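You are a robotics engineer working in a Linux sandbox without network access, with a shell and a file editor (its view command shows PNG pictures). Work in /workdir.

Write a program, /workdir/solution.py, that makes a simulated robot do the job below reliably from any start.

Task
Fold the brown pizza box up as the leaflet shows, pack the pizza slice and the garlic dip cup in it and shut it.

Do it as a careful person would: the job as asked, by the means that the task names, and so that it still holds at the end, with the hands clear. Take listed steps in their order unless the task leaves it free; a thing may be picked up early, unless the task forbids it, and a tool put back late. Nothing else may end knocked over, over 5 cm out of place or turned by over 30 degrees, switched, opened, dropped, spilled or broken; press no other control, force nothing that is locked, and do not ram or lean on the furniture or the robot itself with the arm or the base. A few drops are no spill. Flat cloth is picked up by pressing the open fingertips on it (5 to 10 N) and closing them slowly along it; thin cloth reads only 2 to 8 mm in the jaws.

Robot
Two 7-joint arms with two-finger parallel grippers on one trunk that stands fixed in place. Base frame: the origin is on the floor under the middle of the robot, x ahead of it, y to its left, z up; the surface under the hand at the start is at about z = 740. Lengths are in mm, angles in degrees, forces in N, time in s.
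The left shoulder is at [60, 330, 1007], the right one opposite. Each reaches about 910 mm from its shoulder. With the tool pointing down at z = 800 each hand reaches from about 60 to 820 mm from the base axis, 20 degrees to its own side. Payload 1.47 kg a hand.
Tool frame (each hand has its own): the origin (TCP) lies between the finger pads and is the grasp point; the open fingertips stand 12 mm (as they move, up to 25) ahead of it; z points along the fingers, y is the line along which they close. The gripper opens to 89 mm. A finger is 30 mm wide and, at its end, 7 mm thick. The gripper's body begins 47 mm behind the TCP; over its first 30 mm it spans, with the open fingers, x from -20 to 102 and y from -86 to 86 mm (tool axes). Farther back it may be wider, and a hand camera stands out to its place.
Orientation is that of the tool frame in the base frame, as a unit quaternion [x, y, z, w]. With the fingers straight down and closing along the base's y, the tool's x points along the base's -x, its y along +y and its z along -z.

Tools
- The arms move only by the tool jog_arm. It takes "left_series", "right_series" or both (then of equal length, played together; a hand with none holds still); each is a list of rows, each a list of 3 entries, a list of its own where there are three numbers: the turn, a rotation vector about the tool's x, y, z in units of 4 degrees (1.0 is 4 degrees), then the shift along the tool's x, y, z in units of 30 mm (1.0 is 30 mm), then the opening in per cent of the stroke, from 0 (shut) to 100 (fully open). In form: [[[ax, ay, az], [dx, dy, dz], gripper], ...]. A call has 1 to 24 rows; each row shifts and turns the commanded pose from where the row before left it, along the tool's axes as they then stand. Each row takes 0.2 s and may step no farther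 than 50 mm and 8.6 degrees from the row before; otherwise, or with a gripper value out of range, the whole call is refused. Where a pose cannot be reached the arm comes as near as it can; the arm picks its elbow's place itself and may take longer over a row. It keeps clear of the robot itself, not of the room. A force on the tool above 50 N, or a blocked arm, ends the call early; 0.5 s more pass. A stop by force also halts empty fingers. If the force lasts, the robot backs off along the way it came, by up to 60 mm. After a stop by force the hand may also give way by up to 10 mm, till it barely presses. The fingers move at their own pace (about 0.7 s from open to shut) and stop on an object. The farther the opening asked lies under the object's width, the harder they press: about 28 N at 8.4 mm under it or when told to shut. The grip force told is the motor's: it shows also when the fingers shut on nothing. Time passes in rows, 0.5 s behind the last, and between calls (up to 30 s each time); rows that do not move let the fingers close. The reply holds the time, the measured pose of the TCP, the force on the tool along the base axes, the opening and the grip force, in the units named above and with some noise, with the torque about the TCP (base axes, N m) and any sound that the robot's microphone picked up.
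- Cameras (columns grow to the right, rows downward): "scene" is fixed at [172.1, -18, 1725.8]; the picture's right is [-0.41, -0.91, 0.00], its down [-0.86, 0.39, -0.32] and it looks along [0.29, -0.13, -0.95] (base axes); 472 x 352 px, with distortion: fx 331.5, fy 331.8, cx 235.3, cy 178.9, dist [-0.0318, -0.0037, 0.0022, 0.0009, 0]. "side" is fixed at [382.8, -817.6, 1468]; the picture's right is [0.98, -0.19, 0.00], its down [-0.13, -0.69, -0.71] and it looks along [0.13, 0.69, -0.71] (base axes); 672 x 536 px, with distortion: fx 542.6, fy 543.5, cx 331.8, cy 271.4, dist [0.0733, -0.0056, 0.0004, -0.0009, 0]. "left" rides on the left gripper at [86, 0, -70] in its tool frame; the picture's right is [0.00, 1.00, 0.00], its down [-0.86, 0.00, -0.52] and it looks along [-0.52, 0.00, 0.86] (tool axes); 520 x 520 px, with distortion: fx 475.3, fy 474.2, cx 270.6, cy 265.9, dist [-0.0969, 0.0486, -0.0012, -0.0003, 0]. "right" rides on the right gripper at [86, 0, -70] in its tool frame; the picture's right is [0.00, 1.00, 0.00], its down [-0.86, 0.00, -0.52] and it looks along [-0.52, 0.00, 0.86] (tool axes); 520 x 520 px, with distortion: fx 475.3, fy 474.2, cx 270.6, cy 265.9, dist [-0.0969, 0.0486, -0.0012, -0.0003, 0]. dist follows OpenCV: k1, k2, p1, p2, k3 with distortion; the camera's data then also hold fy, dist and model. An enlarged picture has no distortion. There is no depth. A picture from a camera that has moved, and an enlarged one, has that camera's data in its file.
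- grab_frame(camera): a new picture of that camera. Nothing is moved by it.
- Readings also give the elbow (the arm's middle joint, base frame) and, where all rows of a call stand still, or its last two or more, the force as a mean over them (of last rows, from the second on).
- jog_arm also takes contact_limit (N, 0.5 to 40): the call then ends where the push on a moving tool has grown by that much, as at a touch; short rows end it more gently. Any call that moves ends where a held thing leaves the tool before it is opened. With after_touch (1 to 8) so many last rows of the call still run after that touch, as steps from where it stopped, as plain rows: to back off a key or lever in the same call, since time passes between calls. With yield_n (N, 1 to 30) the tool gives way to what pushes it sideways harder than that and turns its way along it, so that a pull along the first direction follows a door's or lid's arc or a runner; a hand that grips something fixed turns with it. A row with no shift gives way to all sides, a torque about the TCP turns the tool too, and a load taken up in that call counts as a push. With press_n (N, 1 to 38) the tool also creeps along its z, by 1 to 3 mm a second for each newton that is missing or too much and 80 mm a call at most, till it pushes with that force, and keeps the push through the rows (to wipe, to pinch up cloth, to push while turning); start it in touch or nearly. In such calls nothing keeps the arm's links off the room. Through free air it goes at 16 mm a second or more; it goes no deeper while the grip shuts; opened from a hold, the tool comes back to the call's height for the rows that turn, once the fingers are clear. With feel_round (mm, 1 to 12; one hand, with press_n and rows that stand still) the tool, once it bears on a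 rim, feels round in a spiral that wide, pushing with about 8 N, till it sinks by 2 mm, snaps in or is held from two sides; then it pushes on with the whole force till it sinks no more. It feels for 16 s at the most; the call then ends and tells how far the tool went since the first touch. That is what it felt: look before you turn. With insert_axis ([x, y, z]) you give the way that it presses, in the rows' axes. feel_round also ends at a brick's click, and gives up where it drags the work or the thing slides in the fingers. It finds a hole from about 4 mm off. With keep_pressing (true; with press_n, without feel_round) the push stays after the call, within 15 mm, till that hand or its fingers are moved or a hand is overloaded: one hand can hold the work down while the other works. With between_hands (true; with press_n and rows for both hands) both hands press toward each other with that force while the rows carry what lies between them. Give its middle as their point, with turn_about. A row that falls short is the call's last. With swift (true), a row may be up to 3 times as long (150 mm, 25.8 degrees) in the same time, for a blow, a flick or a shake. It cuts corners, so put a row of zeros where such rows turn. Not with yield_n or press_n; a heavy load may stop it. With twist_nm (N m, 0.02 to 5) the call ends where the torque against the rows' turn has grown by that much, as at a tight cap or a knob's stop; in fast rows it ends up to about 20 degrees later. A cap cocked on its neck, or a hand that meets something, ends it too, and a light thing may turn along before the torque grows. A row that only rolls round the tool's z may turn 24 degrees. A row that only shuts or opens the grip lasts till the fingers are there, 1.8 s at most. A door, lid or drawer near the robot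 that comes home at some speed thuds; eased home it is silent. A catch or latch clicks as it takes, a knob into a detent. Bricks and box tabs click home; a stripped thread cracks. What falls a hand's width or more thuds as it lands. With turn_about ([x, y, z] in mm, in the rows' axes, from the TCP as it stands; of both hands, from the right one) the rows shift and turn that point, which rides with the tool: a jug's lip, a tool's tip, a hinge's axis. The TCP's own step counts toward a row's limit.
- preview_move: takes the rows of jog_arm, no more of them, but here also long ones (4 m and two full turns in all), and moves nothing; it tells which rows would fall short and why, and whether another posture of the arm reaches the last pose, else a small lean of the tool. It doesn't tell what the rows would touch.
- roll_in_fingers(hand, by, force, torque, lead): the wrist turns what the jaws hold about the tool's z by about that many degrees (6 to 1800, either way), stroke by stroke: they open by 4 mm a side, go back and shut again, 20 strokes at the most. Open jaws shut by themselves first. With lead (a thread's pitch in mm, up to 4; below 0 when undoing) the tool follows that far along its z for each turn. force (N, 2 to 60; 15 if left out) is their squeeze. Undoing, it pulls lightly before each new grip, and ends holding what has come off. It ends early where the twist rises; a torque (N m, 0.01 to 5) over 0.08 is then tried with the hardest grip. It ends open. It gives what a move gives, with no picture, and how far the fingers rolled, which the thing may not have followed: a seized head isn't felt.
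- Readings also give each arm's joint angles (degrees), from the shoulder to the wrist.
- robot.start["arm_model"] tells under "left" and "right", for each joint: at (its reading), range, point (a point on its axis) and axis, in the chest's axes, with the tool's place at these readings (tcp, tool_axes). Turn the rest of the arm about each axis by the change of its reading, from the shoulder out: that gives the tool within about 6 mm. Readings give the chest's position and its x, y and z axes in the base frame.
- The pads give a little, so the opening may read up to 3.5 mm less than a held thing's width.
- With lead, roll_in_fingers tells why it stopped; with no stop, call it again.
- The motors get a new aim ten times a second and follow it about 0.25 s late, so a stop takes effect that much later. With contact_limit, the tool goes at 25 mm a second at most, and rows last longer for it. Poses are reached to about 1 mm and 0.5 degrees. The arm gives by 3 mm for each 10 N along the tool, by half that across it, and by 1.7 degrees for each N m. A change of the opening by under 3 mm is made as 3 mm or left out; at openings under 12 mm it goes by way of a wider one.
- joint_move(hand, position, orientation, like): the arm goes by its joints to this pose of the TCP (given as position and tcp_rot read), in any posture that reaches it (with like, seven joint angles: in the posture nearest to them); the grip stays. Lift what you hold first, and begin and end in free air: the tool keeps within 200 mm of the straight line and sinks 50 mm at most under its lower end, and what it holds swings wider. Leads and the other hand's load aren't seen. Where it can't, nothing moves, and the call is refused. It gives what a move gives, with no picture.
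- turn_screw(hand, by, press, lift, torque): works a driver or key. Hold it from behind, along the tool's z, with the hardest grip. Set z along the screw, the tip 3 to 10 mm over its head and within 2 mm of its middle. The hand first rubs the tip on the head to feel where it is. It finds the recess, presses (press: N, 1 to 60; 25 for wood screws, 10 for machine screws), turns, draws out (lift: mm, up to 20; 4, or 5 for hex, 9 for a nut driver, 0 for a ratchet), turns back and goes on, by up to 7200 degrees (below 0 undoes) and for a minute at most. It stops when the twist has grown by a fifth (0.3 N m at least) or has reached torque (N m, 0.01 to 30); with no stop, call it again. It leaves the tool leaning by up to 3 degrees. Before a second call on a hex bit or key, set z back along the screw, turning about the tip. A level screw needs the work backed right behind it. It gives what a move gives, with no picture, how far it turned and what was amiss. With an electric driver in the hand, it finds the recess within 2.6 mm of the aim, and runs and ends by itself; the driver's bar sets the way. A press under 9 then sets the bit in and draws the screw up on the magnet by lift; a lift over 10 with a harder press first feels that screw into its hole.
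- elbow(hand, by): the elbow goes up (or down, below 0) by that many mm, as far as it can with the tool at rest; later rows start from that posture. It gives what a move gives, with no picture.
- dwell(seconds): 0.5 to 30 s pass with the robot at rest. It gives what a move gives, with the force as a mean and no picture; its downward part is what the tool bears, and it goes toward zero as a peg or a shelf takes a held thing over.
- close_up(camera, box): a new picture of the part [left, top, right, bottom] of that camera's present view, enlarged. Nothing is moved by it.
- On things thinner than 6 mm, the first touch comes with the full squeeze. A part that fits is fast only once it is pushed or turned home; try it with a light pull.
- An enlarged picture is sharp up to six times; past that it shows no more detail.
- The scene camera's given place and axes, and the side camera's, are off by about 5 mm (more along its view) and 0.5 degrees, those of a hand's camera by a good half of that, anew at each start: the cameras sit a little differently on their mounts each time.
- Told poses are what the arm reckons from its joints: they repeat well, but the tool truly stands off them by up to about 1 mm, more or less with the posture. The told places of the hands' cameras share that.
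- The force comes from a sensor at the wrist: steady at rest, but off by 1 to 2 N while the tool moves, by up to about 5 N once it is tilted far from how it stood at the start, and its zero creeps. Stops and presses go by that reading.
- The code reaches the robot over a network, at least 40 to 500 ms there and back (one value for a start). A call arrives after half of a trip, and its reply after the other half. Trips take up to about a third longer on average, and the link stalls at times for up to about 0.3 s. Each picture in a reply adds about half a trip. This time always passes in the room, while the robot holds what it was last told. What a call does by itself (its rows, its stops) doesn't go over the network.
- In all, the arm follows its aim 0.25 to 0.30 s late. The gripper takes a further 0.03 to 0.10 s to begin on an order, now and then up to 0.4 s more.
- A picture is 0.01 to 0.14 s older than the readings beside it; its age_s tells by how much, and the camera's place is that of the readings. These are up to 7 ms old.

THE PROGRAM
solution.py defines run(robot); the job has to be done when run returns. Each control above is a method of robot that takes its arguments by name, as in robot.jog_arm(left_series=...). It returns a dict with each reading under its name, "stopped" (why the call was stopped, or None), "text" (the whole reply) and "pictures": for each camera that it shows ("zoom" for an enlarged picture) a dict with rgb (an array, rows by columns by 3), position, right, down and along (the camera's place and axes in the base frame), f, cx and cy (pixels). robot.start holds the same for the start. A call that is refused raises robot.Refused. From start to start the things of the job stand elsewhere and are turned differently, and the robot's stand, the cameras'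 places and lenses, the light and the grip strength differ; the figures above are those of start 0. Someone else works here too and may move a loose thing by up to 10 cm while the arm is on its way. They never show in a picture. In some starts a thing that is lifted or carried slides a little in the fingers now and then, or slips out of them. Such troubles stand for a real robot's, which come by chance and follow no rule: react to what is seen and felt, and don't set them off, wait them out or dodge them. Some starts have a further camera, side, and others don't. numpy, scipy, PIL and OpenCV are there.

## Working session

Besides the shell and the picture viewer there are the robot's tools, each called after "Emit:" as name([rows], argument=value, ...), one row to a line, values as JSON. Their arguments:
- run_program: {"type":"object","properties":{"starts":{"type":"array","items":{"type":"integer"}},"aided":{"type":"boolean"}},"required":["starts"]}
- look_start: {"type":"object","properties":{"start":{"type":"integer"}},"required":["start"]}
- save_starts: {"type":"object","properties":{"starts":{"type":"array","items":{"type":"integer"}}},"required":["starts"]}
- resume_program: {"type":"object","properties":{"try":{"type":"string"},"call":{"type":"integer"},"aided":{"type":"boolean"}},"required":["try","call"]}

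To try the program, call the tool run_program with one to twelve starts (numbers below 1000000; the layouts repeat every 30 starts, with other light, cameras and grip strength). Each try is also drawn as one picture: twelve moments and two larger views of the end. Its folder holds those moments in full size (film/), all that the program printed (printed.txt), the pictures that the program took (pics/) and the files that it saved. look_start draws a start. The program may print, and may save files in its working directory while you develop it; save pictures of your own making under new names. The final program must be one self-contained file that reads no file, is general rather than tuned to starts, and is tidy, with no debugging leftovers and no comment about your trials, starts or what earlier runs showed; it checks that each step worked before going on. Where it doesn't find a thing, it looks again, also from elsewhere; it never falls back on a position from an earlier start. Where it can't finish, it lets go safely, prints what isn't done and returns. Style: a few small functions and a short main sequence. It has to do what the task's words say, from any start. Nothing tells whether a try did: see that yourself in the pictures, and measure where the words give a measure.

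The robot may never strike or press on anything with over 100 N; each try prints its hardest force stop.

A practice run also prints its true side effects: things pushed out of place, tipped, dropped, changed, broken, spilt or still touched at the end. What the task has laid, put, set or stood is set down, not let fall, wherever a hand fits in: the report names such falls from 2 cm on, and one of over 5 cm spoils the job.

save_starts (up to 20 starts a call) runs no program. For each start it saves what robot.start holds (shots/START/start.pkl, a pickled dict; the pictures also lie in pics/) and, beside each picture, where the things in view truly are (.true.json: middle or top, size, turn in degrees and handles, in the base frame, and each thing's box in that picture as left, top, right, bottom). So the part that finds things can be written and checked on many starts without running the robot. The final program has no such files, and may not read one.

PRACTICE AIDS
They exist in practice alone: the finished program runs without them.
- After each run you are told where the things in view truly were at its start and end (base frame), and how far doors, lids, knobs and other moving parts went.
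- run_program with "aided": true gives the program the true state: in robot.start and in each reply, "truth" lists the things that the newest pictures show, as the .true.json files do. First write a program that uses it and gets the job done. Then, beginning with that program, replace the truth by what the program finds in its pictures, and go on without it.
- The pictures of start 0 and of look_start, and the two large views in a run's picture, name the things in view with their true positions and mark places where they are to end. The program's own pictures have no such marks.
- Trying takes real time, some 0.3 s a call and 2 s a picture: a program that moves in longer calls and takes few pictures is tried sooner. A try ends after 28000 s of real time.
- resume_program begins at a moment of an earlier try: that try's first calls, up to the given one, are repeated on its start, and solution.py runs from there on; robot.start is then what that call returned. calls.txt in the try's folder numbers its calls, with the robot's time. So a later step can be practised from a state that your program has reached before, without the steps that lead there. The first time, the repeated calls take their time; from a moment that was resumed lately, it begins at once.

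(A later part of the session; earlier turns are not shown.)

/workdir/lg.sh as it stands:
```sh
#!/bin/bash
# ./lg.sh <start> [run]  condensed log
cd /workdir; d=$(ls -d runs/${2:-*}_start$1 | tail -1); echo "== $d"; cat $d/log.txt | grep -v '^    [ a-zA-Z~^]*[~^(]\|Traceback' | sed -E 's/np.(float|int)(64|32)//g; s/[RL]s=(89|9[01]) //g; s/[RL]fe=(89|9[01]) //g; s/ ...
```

Emit:
run_program(starts=[0,10,13], aided=true)

```text
start 0: the program ran to its end; ended at 37 s after 20 calls; force stops 0; side effects: lunch box lid is still touched; lunch box left dust is still touched; picture: runs/041_start0/film.png
truly, at the start (base frame, mm): brown pizza box middle [490.0, -152.0, 741.0], turned 144.0 degrees; pizza slice middle [671.0, 59.0, 750.0], turned -93.0 degrees; brown pizza box inside top [489.0, -154.0, 743.0], turned 144.0 degrees; garlic dip cup middle [447.0, 171.0, 752.0], turned -176.0 degrees; brown pizza box back wall middle [423.0, -246.0, 741.0], turned to -0.0 degrees (shut 90.0, open 0.0); brown pizza box right front ear middle [469.0, 8.0, 741.0], turned to -0.0 degrees (shut 90.0, open 0.0); brown pizza box right back ear middle [333.0, -181.0, 741.0], turned to 0.0 degrees (shut 90.0, open 0.0); brown pizza box right side middle [400.0, -88.0, 741.0], turned to 0.0 degrees (shut 90.0, open 0.0); brown pizza box left back ear middle [513.0, -310.0, 741.0], turned to 0.0 degrees (shut 90.0, open 0.0); brown pizza box left side middle [580.0, -217.0, 741.0], turned to 0.0 degrees (shut 90.0, open 0.0); brown pizza box lid middle [359.0, -336.0, 741.0], turned to 0.0 degrees (shut 90.0, open 0.0); brown pizza box front wall middle [558.0, -58.0, 741.0], turned to -0.0 degrees (shut 90.0, open 0.0); brown pizza box right lid wing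 middle [275.0, -280.0, 741.0], turned to 0.0 degrees (shut 90.0, open 0.0); brown pizza box inner wall middle [589.0, -14.0, 741.0], turned to 0.0 degrees (shut 90.0, open 0.0); brown pizza box wall top middle [574.0, -36.0, 741.0], turned to -0.0 degrees (shut 90.0, open 0.0); brown pizza box left lid wing middle [438.0, -397.0, 741.0], turned to 0.0 degrees (shut 90.0, open 0.0)
truly, at the end (base frame, mm): brown pizza box middle [486.0, -159.0, 742.0], turned 159.0 degrees; pizza slice middle [671.0, 59.0, 750.0], turned -93.0 degrees; brown pizza box inside top [485.0, -160.0, 743.0], turned 159.0 degrees; garlic dip cup middle [447.0, 171.0, 752.0], turned -176.0 degrees; brown pizza box left lid wing middle [498.0, -409.0, 742.0], turned to 0.2 degrees (shut 90.0, open 0.0); brown pizza box lid middle [405.0, -370.0, 741.0], turned to 0.0 degrees (shut 90.0, open 0.0); brown pizza box right side middle [383.0, -119.0, 742.0], turned to 0.1 degrees (shut 90.0, open 0.0); brown pizza box back wall middle [444.0, -267.0, 741.0], turned to -0.0 degrees (shut 90.0, open 0.0); brown pizza box left back ear middle [548.0, -306.0, 742.0], turned to 0.0 degrees (shut 90.0, open 0.0); brown pizza box front wall middle [528.0, -51.0, 742.0], turned to 0.0 degrees (shut 90.0, open 0.0); brown pizza box wall top middle [537.0, -25.0, 742.0], turned to -0.0 degrees (shut 90.0, open 0.0); brown pizza box right front ear middle [425.0, -9.0, 742.0], turned to 0.0 degrees (shut 90.0, open 0.0); brown pizza box inner wall middle [547.0, 0.0, 742.0], turned to -0.0 degrees (shut 90.0, open 0.0); brown pizza box left side middle [589.0, -198.0, 742.0], turned to 0.0 degrees (shut 90.0, open 0.0); brown pizza box lid flap middle [367.0, -469.0, 742.0], turned to 0.3 degrees (shut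 90.0, open 0.0); brown pizza box right lid wing middle [310.0, -337.0, 742.0], turned to 0.2 degrees (shut 90.0, open 0.0)
truly, parts that move: brown pizza box back wall turns from 90 (shut) to 0 (open) degrees: -0 at the start, -0 to -0 on the way, -0 at the end; brown pizza box right front ear turns from 90 (shut) to 0 (open) degrees: -0 at the start, -0 to -0 on the way, 0 at the end; brown pizza box right back ear turns from 90 (shut) to 0 (open) degrees: 0 at the start, 0 to 0 on the way, 0 at the end; brown pizza box right side turns from 90 (shut) to 0 (open) degrees: 0 at the start, 0 to 0.1 on the way, 0.1 at the end; brown pizza box left back ear turns from 90 (shut) to 0 (open) degrees: 0 at the start, 0 to 0 on the way, 0 at the end; brown pizza box left side turns from 90 (shut) to 0 (open) degrees: 0 at the start, 0 to 0 on the way, 0 at the end; brown pizza box lid turns from 90 (shut) to 0 (open) degrees: 0 at the start, 0 to 0 on the way, 0 at the end; brown pizza box front wall turns from 90 (shut) to 0 (open) degrees: -0 at the start, -0 to -0 on the way, 0 at the end

start 10: the program ran to its end; ended at 75 s after 45 calls; force stops 0; side effects: lunch box lid is still touched; picture: runs/041_start10/film.png
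truly, at the start (base frame, mm): brown pizza box middle [619.0, -76.0, 741.0], turned -172.0 degrees; pizza slice middle [577.0, 204.0, 750.0], turned 7.0 degrees; brown pizza box inside top [619.0, -77.0, 743.0], turned -172.0 degrees; garlic dip cup middle [476.0, 120.0, 752.0], turned -98.0 degrees; brown pizza box inner wall middle [595.0, 93.0, 741.0], turned to 0.0 degrees (shut 90.0, open 0.0); brown pizza box right front ear middle [493.0, 25.0, 741.0], turned to -0.0 degrees (shut 90.0, open 0.0); brown pizza box wall top middle [599.0, 66.0, 741.0], turned to -0.0 degrees (shut 90.0, open 0.0); brown pizza box front wall middle [603.0, 39.0, 741.0], turned to -0.0 degrees (shut 90.0, open 0.0); brown pizza box right side middle [510.0, -92.0, 741.0], turned to 0.0 degrees (shut 90.0, open 0.0); brown pizza box right back ear middle [527.0, -205.0, 741.0], turned to 0.0 degrees (shut 90.0, open 0.0); brown pizza box left front ear middle [712.0, 57.0, 741.0], turned to -0.0 degrees (shut 90.0, open 0.0); brown pizza box back wall middle [636.0, -190.0, 741.0], turned to -0.0 degrees (shut 90.0, open 0.0); brown pizza box right lid wing middle [553.0, -317.0, 741.0], turned to 0.0 degrees (shut 90.0, open 0.0)
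truly, at the end (base frame, mm): brown pizza box middle [560.0, -120.0, 742.0], turned -179.0 degrees; pizza slice middle [577.0, 204.0, 750.0], turned 7.0 degrees; brown pizza box inside top [560.0, -122.0, 743.0], turned -179.0 degrees; garlic dip cup middle [476.0, 120.0, 752.0], turned -98.0 degrees; brown pizza box lid middle [565.0, -347.0, 741.0], turned to 0.0 degrees (shut 90.0, open 0.0); brown pizza box back wall middle [563.0, -236.0, 741.0], turned to -0.0 degrees (shut 90.0, open 0.0); brown pizza box front wall middle [558.0, -5.0, 742.0], turned to 0.0 degrees (shut 90.0, open 0.0); brown pizza box right lid wing middle [464.0, -352.0, 742.0], turned to 0.3 degrees (shut 90.0, open 0.0); brown pizza box wall top middle [558.0, 23.0, 742.0], turned to -0.0 degrees (shut 90.0, open 0.0); brown pizza box right side middle [450.0, -123.0, 742.0], turned to 0.1 degrees (shut 90.0, open 0.0); brown pizza box right back ear middle [452.0, -238.0, 742.0], turned to 0.1 degrees (shut 90.0, open 0.0); brown pizza box left lid wing middle [666.0, -348.0, 742.0], turned to 0.2 degrees (shut 90.0, open 0.0); brown pizza box right front ear middle [448.0, -5.0, 742.0], turned to 0.0 degrees (shut 90.0, open 0.0); brown pizza box inner wall middle [557.0, 50.0, 742.0], turned to -0.0 degrees (shut 90.0, open 0.0); brown pizza box left side middle [671.0, -118.0, 742.0], turned to 0.1 degrees (shut 90.0, open 0.0); brown pizza box lid flap middle [567.0, -453.0, 742.0], turned to 0.4 degrees (shut 90.0, open 0.0)
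truly, parts that move: brown pizza box inner wall turns from 90 (shut) to 0 (open) degrees: 0 at the start, 0 to 0 on the way, -0 at the end; brown pizza box right front ear turns from 90 (shut) to 0 (open) degrees: -0 at the start, -0 to -0 on the way, 0 at the end; brown pizza box wall top turns from 90 (shut) to 0 (open) degrees: -0 at the start, -0 to -0 on the way, -0 at the end; brown pizza box front wall turns from 90 (shut) to 0 (open) degrees: -0 at the start, -0 to -0 on the way, 0 at the end; brown pizza box right side turns from 90 (shut) to 0 (open) degrees: 0 at the start, 0 to 0.1 on the way, 0.1 at the end; brown pizza box right back ear turns from 90 (shut) to 0 (open) degrees: 0 at the start, 0 to 0.1 on the way, 0.1 at the end; brown pizza box left front ear turns from 90 (shut) to 0 (open) degrees: -0 at the start, -0 to -0 on the way, 0 at the end; brown pizza box back wall turns from 90 (shut) to 0 (open) degrees: -0 at the start, -0 to -0 on the way, -0 at the end

start 13: the program ran to its end; ended at 250 s after 143 calls; force stops 0; side effects: lunch box is still touched; lunch box inner is still touched; picture: runs/041_start13/film.png
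truly, at the start (base frame, mm): brown pizza box middle [369.0, -182.0, 741.0], turned -178.0 degrees; pizza slice middle [493.0, 158.0, 750.0], turned 92.0 degrees; brown pizza box inside top [369.0, -183.0, 743.0], turned -178.0 degrees; garlic dip cup middle [434.0, 63.0, 752.0], turned -105.0 degrees; pizza box leaflet middle [728.0, -173.0, 873.0], turned -72.0 degrees; brown pizza box left back ear middle [484.0, -293.0, 741.0], turned to 0.0 degrees (shut 90.0, open 0.0); brown pizza box inner wall middle [363.0, -12.0, 741.0], turned to 0.0 degrees (shut 90.0, open 0.0); brown pizza box wall top middle [364.0, -39.0, 741.0], turned to -0.0 degrees (shut 90.0, open 0.0); brown pizza box left front ear middle [475.0, -60.0, 741.0], turned to -0.0 degrees (shut 90.0, open 0.0); brown pizza box left side middle [480.0, -178.0, 741.0], turned to 0.0 degrees (shut 90.0, open 0.0); brown pizza box left lid wing middle [478.0, -407.0, 741.0], turned to 0.0 degrees (shut 90.0, open 0.0); brown pizza box front wall middle [365.0, -66.0, 741.0], turned to -0.0 degrees (shut 90.0, open 0.0); brown pizza box back wall middle [373.0, -297.0, 741.0], turned to -0.0 degrees (shut 90.0, open 0.0); brown pizza box lid middle [377.0, -408.0, 741.0], turned to 0.0 degrees (shut 90.0, open 0.0); brown pizza box right front ear middle [254.0, -68.0, 741.0], turned to -0.0 degrees (shut 90.0, open 0.0); brown pizza box lid flap middle [381.0, -514.0, 741.0], turned to 0.0 degrees (shut 90.0, open 0.0)
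truly, at the end (base frame, mm): brown pizza box middle [390.0, -137.0, 743.0], turned -179.0 degrees; pizza slice middle [493.0, 158.0, 750.0], turned 92.0 degrees; brown pizza box inside top [390.0, -139.0, 745.0], turned -179.0 degrees; garlic dip cup middle [436.0, 83.0, 752.0], turned -97.0 degrees; brown pizza box inner wall middle [388.0, -22.0, 818.0], turned to 4.9 degrees (shut 90.0, open 0.0); brown pizza box wall top middle [388.0, -23.0, 791.0], turned to 23.6 degrees (shut 90.0, open 0.0); brown pizza box front wall middle [388.0, -34.0, 766.0], turned to 60.4 degrees (shut 90.0, open 0.0); brown pizza box back wall middle [392.0, -253.0, 741.0], turned to 1.3 degrees (shut 90.0, open 0.0); brown pizza box right front ear middle [329.0, -48.0, 772.0], turned to 85.0 degrees (shut 90.0, open 0.0); brown pizza box left front ear middle [448.0, -46.0, 771.0], turned to 85.2 degrees (shut 90.0, open 0.0); brown pizza box left side middle [478.0, -136.0, 767.0], turned to 85.2 degrees (shut 90.0, open 0.0); brown pizza box right side middle [301.0, -139.0, 767.0], turned to 84.8 degrees (shut 90.0, open 0.0); brown pizza box left back ear middle [493.0, -248.0, 764.0], turned to -30.0 degrees (shut 90.0, open 0.0); brown pizza box right back ear middle [288.0, -250.0, 764.0], turned to -33.7 degrees (shut 90.0, open 0.0); brown pizza box lid middle [393.0, -363.0, 741.0], turned to -0.1 degrees (shut 90.0, open 0.0); brown pizza box left lid wing middle [494.0, -365.0, 742.0], turned to 0.2 degrees (shut 90.0, open 0.0)
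truly, parts that move: brown pizza box left back ear turns from 90 (shut) to 0 (open) degrees: 0 at the start, -62.2 to 0.1 on the way, -30 at the end; brown pizza box inner wall turns from 90 (shut) to 0 (open) degrees: 0 at the start, 0 to 20.2 on the way, 4.9 at the end; brown pizza box wall top turns from 90 (shut) to 0 (open) degrees: -0 at the start, -0 to 62.1 on the way, 23.6 at the end; brown pizza box left front ear turns from 90 (shut) to 0 (open) degrees: -0 at the start, -62.2 to 144.9 on the way, 85.2 at the end; brown pizza box left side turns from 90 (shut) to 0 (open) degrees: 0 at the start, 0 to 155.9 on the way, 85.2 at the end; brown pizza box left lid wing turns from 90 (shut) to 0 (open) degrees: 0 at the start, 0 to 0.2 on the way, 0.2 at the end; brown pizza box front wall turns from 90 (shut) to 0 (open) degrees: -0 at the start, -0.1 to 60.4 on the way, 60.4 at the end; brown pizza box back wall turns from 90 (shut) to 0 (open) degrees: -0 at the start, -0 to 1.3 on the way, 1.3 at the end
```

```bash
cd /workdir && ./lg.sh 0 | grep -v '^ z='; for n in 10 13; do ./lg.sh $n | grep -v '^ z=' | tail -14; done
```

```text
== runs/041_start0
survey 96 #8 t=9 box[-1.2 0.1] yaw0.0 | 
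place ((39.75), (470), (-160), 0, (44.0))
locate 55 #10 t=14 box[0. 0.6] yaw-0.2 | 
press L p[-0.1 41.3 30.3] e[0. 0. 0.] F[-2.4 0.7 8.7] g50.4 R p[0.6 -193. 29.4] e[0. 0. 0.] F[0.3 -0.9 10.5] g51.1 | 
slid L p[-36.8 14.3 30.1] e[0. 0. 0.] F[3.8 -0.3 10.] g50.4 R p[100.5 -173.2 29.6] e[0. 0. 0.] F[-5.8 1.1 8.7] g51.1 | 
 line 776, in run
 make_room(rig); print('at',rig.box[:2,3],rotvec(rig.box)[2].round())
 line 498, in make_room
 let_go(rig, *HANDS)
 line 478, in let_go
 rig.nudge(hand, rig.give(hand, vec(-15, 0, 22)) @ rig.force(hand) + 2 * Z, step=3)
 line 350, in nudge
 return self.go(hand, self.here(hand, shift), **options)
 line 342, in go
 return self.move({hand: way}, **options)
 line 333, in move
<run_path>.Trouble: the left arm does not reach

slid L p[-31.7 34.1 28.7] e[0. 0. 0.] F[0.8 1.6 9.6] g50.8 R p[-44.5 -203.7 29.5] e[0. 0. 0.] F[4.7 1.2 8.8] g50.8 | 
 line 776, in run
 make_room(rig); print('at',rig.box[:2,3],rotvec(rig.box)[2].round())
 line 498, in make_room
 let_go(rig, *HANDS)
 line 479, in let_go
 rig.nudge(hand, 20 * Z)
 line 350, in nudge
 return self.go(hand, self.here(hand, shift), **options)
 line 342, in go
 return self.move({hand: way}, **options)
 line 333, in move
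<run_path>.Trouble: the left arm does not reach

hooked L p[-7.1 134. 46.2] e[1.2 1. 1.4] F[-0.1 3.2 2.1] g30.4 | Rs=86 Ls=87 Rfe=82 Lfe=82 fw=6 wt=54 iw=20 Rbe=-34 Lbe=-30
pinched L p[-7.7 140.4 44.7] e[0.5 0.4 0.7] F[-1.3 2.1 1.6] g3.1 | Rs=86 Ls=87 Rfe=82 Lfe=82 fw=8 wt=62 iw=20 Rbe=-34 Lbe=-30
 >> left hand out of reach, approached as far as the arm can: row 12 (row 12: joint 7 at its end (1 is at the shoulder); short by 6.0 mm and 0.0 degrees)
 line 780, in run
 raise_front_wall(rig); roll_front_wall(rig); locate(rig,'left',vec(0,40,300))
 line 659, in raise_front_wall
 rig.ease("left", *map(pinched, range(6, 91, 6)), step=6, limit=25)
 line 346, in ease
 if self.go(hand, *way, contact_limit=limit, **options):
 line 342, in go
 return self.move({hand: way}, **options)
 line 333, in move
<run_path>.Trouble: the left arm does not reach
```

```bash
cd /workdir; ls; ls src dev runs | head -120; wc -l src/* dev/*.py
```

```text
__pycache__
dev
lg.sh
mk.sh
pics
runs
shots
solution.py
src
start0
summ.py
dev:
col.py
e1.py
e2.py
e3.py
e4.py
e5.py
e6.py
e7.py
fitc.py
go.py
kin.py
lay.py
lib.py
lib_v1.py
mock.py
mock2.py
mont.py
r2.py
reach.py
steps.py
steps_v1.py
t1.py
t2.py
u.py
v2.py
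vt1.py
wrap.py

runs:
003_start3
004_start3
005_start1
006_start1
007_start1
008_start1
009_start1
010_start1
011_start1
012_start1
013_start1
014_start1
015_start3
016_start1
017_start1
018_start1
019_start1
019_start4
020_start1
021_start1
022_start1
023_start1
024_start1
025_start1
026_start1
027_start1
028_start1
029_start1
030_start1
031_start1
032_start1
033_start1
034_start1
035_start1
036_start1
037_start1
038_start1
039_start0
039_start10
039_start13
039_start18
039_start2
039_start5
039_start7
039_start8
040_start1
041_start0
041_start10
041_start13

src:
a_geometry.py
b_vision.py
c_rig.py
d_fold.py
   121 src/a_geometry.py
   146 src/b_vision.py
   256 src/c_rig.py
   199 src/d_fold.py
    23 dev/col.py
    34 dev/e1.py
    14 dev/e2.py
    45 dev/e3.py
    12 dev/e4.py
    32 dev/e5.py
    45 dev/e6.py
    49 dev/e7.py
    14 dev/fitc.py
     1 dev/go.py
    39 dev/kin.py
    12 dev/lay.py
   116 dev/lib.py
   116 dev/lib_v1.py
    61 dev/mock.py
    34 dev/mock2.py
    15 dev/mont.py
    10 dev/r2.py
    15 dev/reach.py
   171 dev/steps.py
   171 dev/steps_v1.py
    13 dev/t1.py
    11 dev/t2.py
    17 dev/u.py
    14 dev/v2.py
    24 dev/vt1.py
    49 dev/wrap.py
  1879 total
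```

```bash
cd /workdir; cat src/a_geometry.py src/b_vision.py
```

```text
"""Fold a flat pizza box as its leaflet shows, pack the slice and the dip cup, and shut it.

Lengths are in mm, angles in degrees, forces in N. Unless said otherwise, places are in the box
frame: its origin is on the table under the middle of the base, X points to the far side wall,
Y to the front wall and Z up.
"""
import re

import cv2
import numpy as np
from numpy.linalg import inv, norm
from scipy.optimize import least_squares
from scipy.spatial.transform import Rotation

X, Y, Z = np.eye(3)
HANDS = ("left", "right")
TABLE = 740.0  # height of the table in the base frame
STROKE = 88.8  # full opening of a gripper
CARD = 2.6  # thickness of the card
WALL = 48.5  # height of a wall, from crease to crease

# The far half of each panel of the flat blank; the near half is its mirror image.
PANELS = {
    "base": [(0, -91.5), (86.5, -91.5), (86.5, 91.5), (0, 91.5)],
    "sides": [(86.5, -89), (135, -89), (135, 89), (86.5, 89)],
    "front ears": [(90, 89), (133, 89), (133, 128.5), (123, 148.5), (90, 148.5)],
    "back ears": [(90, -89), (90, -143), (123, -143), (133.5, -123), (133.5, -89)],
    "front wall": [(0, 91.5), (87.5, 91.5), (87.5, 141), (0, 141)],
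    "inner wall": [(0, 141), (84, 141), (81, 193), (65, 193), (63, 196), (33, 196), (31, 193), (0, 193)],
    "slots": [(29.5, 83), (29.5, 88), (66, 88), (66, 83)],  # holes in the base, for the tabs
    "lid": [(0, -91.5), (0, -313), (83, -313), (83, -140), (86.5, -140), (86.5, -91.5)],
    "wings": [(83, -145), (83, -306), (123, -290), (123, -190), (114, -172), (106, -160), (97, -150.5)],
    "flap": [(0, -313), (0, -353), (66, -353), (78, -313)],
}


class Trouble(Exception):
    """A step did not work out."""


# ---------------------------------------------------------------- geometry

def vec(*parts):
    return np.array(parts, float)


def cos_sin(angle):
    return np.cos(np.radians(angle)), np.sin(np.radians(angle))


def turn(axis, angle):
    return Rotation.from_rotvec(np.radians(angle) * np.asarray(axis) / norm(axis)).as_matrix()


def pose(place, axes=np.eye(3)):
    return np.vstack([np.c_[axes, place], [0, 0, 0, 1]])


def on_table(x, y, yaw):
    return pose([x, y, TABLE], turn(Z, yaw))


def apply(frame, points):
    return np.asarray(points, float) @ frame[:3, :3].T + frame[:3, 3]


def rotvec(frame):
    return Rotation.from_matrix(frame[:3, :3]).as_rotvec(degrees=True)


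def glide(start, end, step, swing):
    """Poses from start to end, at most step mm and swing degrees apart."""
    shift, spin = end[:3, 3] - start[:3, 3], rotvec(inv(start) @ end)
    count = max(1, int(np.ceil(max(norm(shift) / step, norm(spin) / swing) - 1e-6)))
    return [pose(start[:3, 3] + t * shift,
                 start[:3, :3] @ Rotation.from_rotvec(t * spin, degrees=True).as_matrix())
            for t in np.arange(1, count + 1) / count]


def facing(side, lean):
    """Tool axes: fingers down, camera toward side, the hand leaning away from that side."""
    c, s = cos_sin(lean)
    x, z = side * c + Z * s, side * s - Z * c
    return np.c_[x, np.cross(z, x), z]


def fingertip(axes, width, side=None, corner=0):
    """In tool axes: the pad's end on the finger toward side (else midway), at a corner (-1, 0, 1)."""
    ahead = np.interp(width / STROKE, [0, .12, .25, .5, .75, 1], [24.3, 25, 25.2, 23.7, 19.4, 12.5])
    return vec(15 * corner, 0 if side is None else np.sign(axes[:, 1] @ side) * width / 2, ahead)


def finger(place, axes, width, side=None, corner=0):
    """A waypoint (pose, opening) that puts that fingertip at place."""
    return pose(np.asarray(place) - axes @ fingertip(axes, width, side, corner), axes), width


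def covers(panels, points):
    """Which of the points lie on the named panels of the flat blank."""
    shapes = [np.float32(PANELS[name]) for name in panels]
    return np.array([any(cv2.pointPolygonTest(shape, (abs(x), y), False) >= 0 for shape in shapes)
                     for x, y in points[:, :2].tolist()])


def outline(flat):
    """Points round the flat panels, their outward normals, and which lie at a raised panel's foot."""
    points, normals, holes = [], [], []
    for name in flat:
        for start, end in zip(np.array(PANELS[name]), np.roll(PANELS[name], -1, 0)):
            length = norm(end - start)
            way = np.r_[end - start, 0] / length
            for along in np.arange(1.5, length - 1.4, .5 if length < 6 else 3):
                points.append(np.r_[start, 0] + along * way)
                normals.append(np.cross(way, Z))
                holes.append(name == "slots")
    points, normals = (np.vstack([v, np.multiply(v, [-1, 1, 1])]) for v in (points, normals))
    holes = np.tile(holes, 2)
    keep = holes | ~covers(flat, points + 4 * normals)
    foot = ~holes & covers(set(PANELS) - set(flat), points + normals)
    return (points + normals * foot[:, None] * CARD / 2)[keep], normals[keep], foot[keep]


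# ---------------------------------------------------------------- seeing

BROWN, BLUE = .36, .14  # log(red / blue): card is above the first, the table under the second
IDEAL = (450, -115)  # the place of the box, in the base frame, that suits the arms best
CELL = 4.0  # of the table's map, which is laid out in the base frame
MAP = np.stack(np.meshgrid(np.arange(120, 900, CELL), np.arange(-760, 560, CELL), [TABLE],
                           indexing="ij"), -1)[:, :, 0]


class Picture:
    """A camera frame without its lens distortion; fix is the error of the camera's mount."""

    def __init__(self, data, fix):
        self.lens = np.array([[data["f"], 0, data["cx"]],
                              [0, data.get("fy", data["f"]), data["cy"]], [0, 0, 1]])
        self.told = pose(data["position"], np.c_[data["right"], data["down"], data["along"]])
        self.fix = fix
        rgb = cv2.undistort(np.float32(data["rgb"]), self.lens, np.float32(data.get("dist", [0] * 5)))
        rgb = cv2.GaussianBlur(rgb, (0, 0), .8) + 4
        dark = cv2.morphologyEx(np.uint8(rgb.max(2) < 45), cv2.MORPH_OPEN, np.ones((9, 9)))
        rgb[cv2.dilate(dark, np.ones((13, 13))) > 0] = np.nan  # the fingers and the picture's rim
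        self.green = np.log(rgb[..., 1] / np.sqrt(rgb[..., 0] * rgb[..., 2]))
        self.brown = np.maximum(np.log(rgb[..., 0] / rgb[..., 2]), self.green - .2)

    def camera(self):
        return self.told @ pose(self.fix[:3], Rotation.from_rotvec(self.fix[3:], degrees=True).as_matrix())

    def rays(self, points):
        """Directions, in the camera's axes, in which points of the base frame are seen."""
        seen = apply(inv(self.camera()), points)
        return seen / np.maximum(seen[..., 2:], 1e-3)

    def land(self, rays, height):
        """The points of the base frame at which rays come down to a height."""
        camera = self.camera()
        rays = rays @ camera[:3, :3].T
        return camera[:3, 3] + rays * ((height - camera[2, 3]) / rays[:, 2])[:, None]

    def at(self, points, layer="brown"):
        """A colour measure at a grid of points of the base frame; NaN where nothing is seen."""
        pixels = np.float32(self.rays(points) @ self.lens.T)
        return cv2.remap(getattr(self, layer), pixels[..., 0], pixels[..., 1], cv2.INTER_LINEAR,
                         borderValue=np.nan)


def find_edges(picture, box, flat, reach):
    """Where card meets table within reach of the outline: rays, outline points and normals."""
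    points, normals, foot = outline(flat)
    eye = apply(inv(box), picture.camera()[:3, 3])
    outside = ((eye - points) * normals).sum(1)
    rim = foot & (outside < 0) & (points[:, 1] > -85) & ("slots" not in flat)
    points[:, 2] = np.where(rim, WALL + CARD, np.where(outside > 0, 0, CARD))
    steps = np.arange(-reach - 2.5, reach + 2.6, .25)
    profile = picture.at(apply(box, points[:, None] + steps[:, None] * normals[:, None]))
    mean = np.lib.stride_tricks.sliding_window_view(profile, 10, 1).mean(2)
    inner, outer = mean[:, :-11], mean[:, 11:]
    contrast = np.where((inner > BROWN) & (outer < BROWN - .1), inner - outer, 0)
    best = contrast.argmax(1)
    good = (contrast.max(1) > .3) & (best > 0) & (best < contrast.shape[1] - 1)
    good &= ~foot | rim | (outside > .15 * eye[2])
    found = points + steps[10 + best, None] * normals
    return picture.rays(apply(box, found[good])), points[good], normals[good]


def fit_box(pictures, box, flat, reaches=(10, 4, 2), fixes=()):
    """Lay the outline on the pictures; the mount errors named in fixes are worked out with it.

    Returns the box frame, and how many edge points fix it in its least certain direction.
    """
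    start = box

    def misfit(guess):
        for fix, value in zip(fixes, guess[3:].reshape(-1, 6)):
            fix[:] = value
        back = inv(start @ pose([*guess[:2], 0], turn(Z, guess[2])))
        gaps = [((apply(back, picture.land(rays, TABLE + points[:, 2])) - points) * normals).sum(1)
                for picture, (rays, points, normals) in zip(pictures, edges)]
        return np.concatenate(gaps + [guess / spread])

    spread = np.r_[20, 20, 5, np.tile([2, 2, 2, .2, .2, .2], len(fixes))]
    guess = np.concatenate([np.zeros(3), *fixes])
    for reach in reaches:
        edges = [find_edges(picture, box, flat, reach) for picture in pictures]
        fit = least_squares(misfit, guess, loss="soft_l1", f_scale=reach / 4, x_scale=spread)
        guess = fit.x
        box = start @ pose([*guess[:2], 0], turn(Z, guess[2]))
    agree = np.vstack([normals for _, _, normals in edges])[abs(misfit(guess)[:-len(guess)]) < 1.5, :2]
    return box, np.linalg.eigvalsh(agree.T @ agree)[0]


def table_map(pictures):
    """Brownness over the table; where pictures differ, the one that sees the table counts."""
    return np.fmin.reduce([picture.at(MAP) for picture in pictures])


def stencil(flat, yaw, grow=0):
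    """The flat panels as a mask in map cells, with the box's origin in its middle."""
    mask = np.zeros((201, 201), np.uint8)
    for name in flat:
        for mirror in (1, -1):
            shape = np.multiply(PANELS[name], [mirror, 1]) @ turn(Z, yaw)[:2, :2].T
            cv2.fillPoly(mask, [np.int32(np.round(shape[:, ::-1] / CELL)) + 100], 1)
    return cv2.dilate(mask, cv2.getStructuringElement(cv2.MORPH_ELLIPSE, (2 * grow + 1,) * 2))


def find_box(brown, flat):
    """The box frame that best explains the table's map, or None."""
    card = np.float32(brown > BROWN) - np.float32(brown < BLUE)
    best, box = .9, None
    for yaw in range(-60, 61, 2):
        inside = stencil(flat, yaw)
        ring = stencil(flat, yaw, 6) - inside
        score = cv2.filter2D(card, -1, np.float32(inside / inside.sum() - ring / ring.sum()),
                             borderType=cv2.BORDER_CONSTANT)
        if score.max() > best:
            best, box = score.max(), on_table(*MAP.reshape(-1, 3)[score.argmax(), :2], yaw)
    return box


def best_place(brown, box, flat):
    """A box frame that both arms reach well, on the table and clear of the things on it."""
    blue = np.uint8(brown < BLUE)
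    _, labels, stats, _ = cv2.connectedComponentsWithStats(
        cv2.morphologyEx(np.uint8(brown < BLUE / 2), cv2.MORPH_OPEN, np.ones((7, 7))))
    hull = cv2.convexHull(cv2.findNonZero(np.uint8(labels == 1 + stats[1:, cv2.CC_STAT_AREA].argmax())))
    table = cv2.fillConvexPoly(np.zeros_like(blue), hull, 1)
    local = apply(inv(box), MAP)
    own = cv2.remap(stencil(flat, 0, 3 if "slots" in flat else 8), np.float32(local[..., 1] / CELL + 100),
                    np.float32(local[..., 0] / CELL + 100), cv2.INTER_NEAREST)
    free = np.uint8(blue | own | np.isnan(brown) | (1 - table))
    free = cv2.morphologyEx(free, cv2.MORPH_CLOSE, np.ones((3, 3)))
    room = CELL * np.minimum(cv2.distanceTransform(free, cv2.DIST_L2, 5),
                             cv2.distanceTransform(table, cv2.DIST_L2, 5) + 5)
    cv2.imwrite(f"map_{len(flat)}.png", np.uint8(np.clip(np.hstack([np.nan_to_num(brown) * 200 + 80, room * 4]), 0, 255))[::-1])  #D
    ground = np.vstack([outline(flat)[0][::3], [(x, y, 0) for x in (-60, 0, 60) for y in range(-300, 90, 30)]])
    places = np.array([(x, y) for x in range(380, 541, 10) for y in range(-300, 1, 10)])
    choices = []
    for yaw in (-10, -5, 0, 5, 10):
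        cells = np.int32((places[:, None] + (ground @ turn(Z, yaw).T)[:, :2] - MAP[0, 0, :2]) / CELL + .5)
        clear = np.minimum(room[cells[..., 0], cells[..., 1]].min(1), 44)
        score = clear - abs(places - IDEAL) @ [.1, .05] - .6 * abs(yaw)
        choices.append((score.max(), *places[score.argmax()], yaw, clear[score.argmax()]))
    print("place", max(choices))  #D
    return on_table(*max(choices)[1:4])
```

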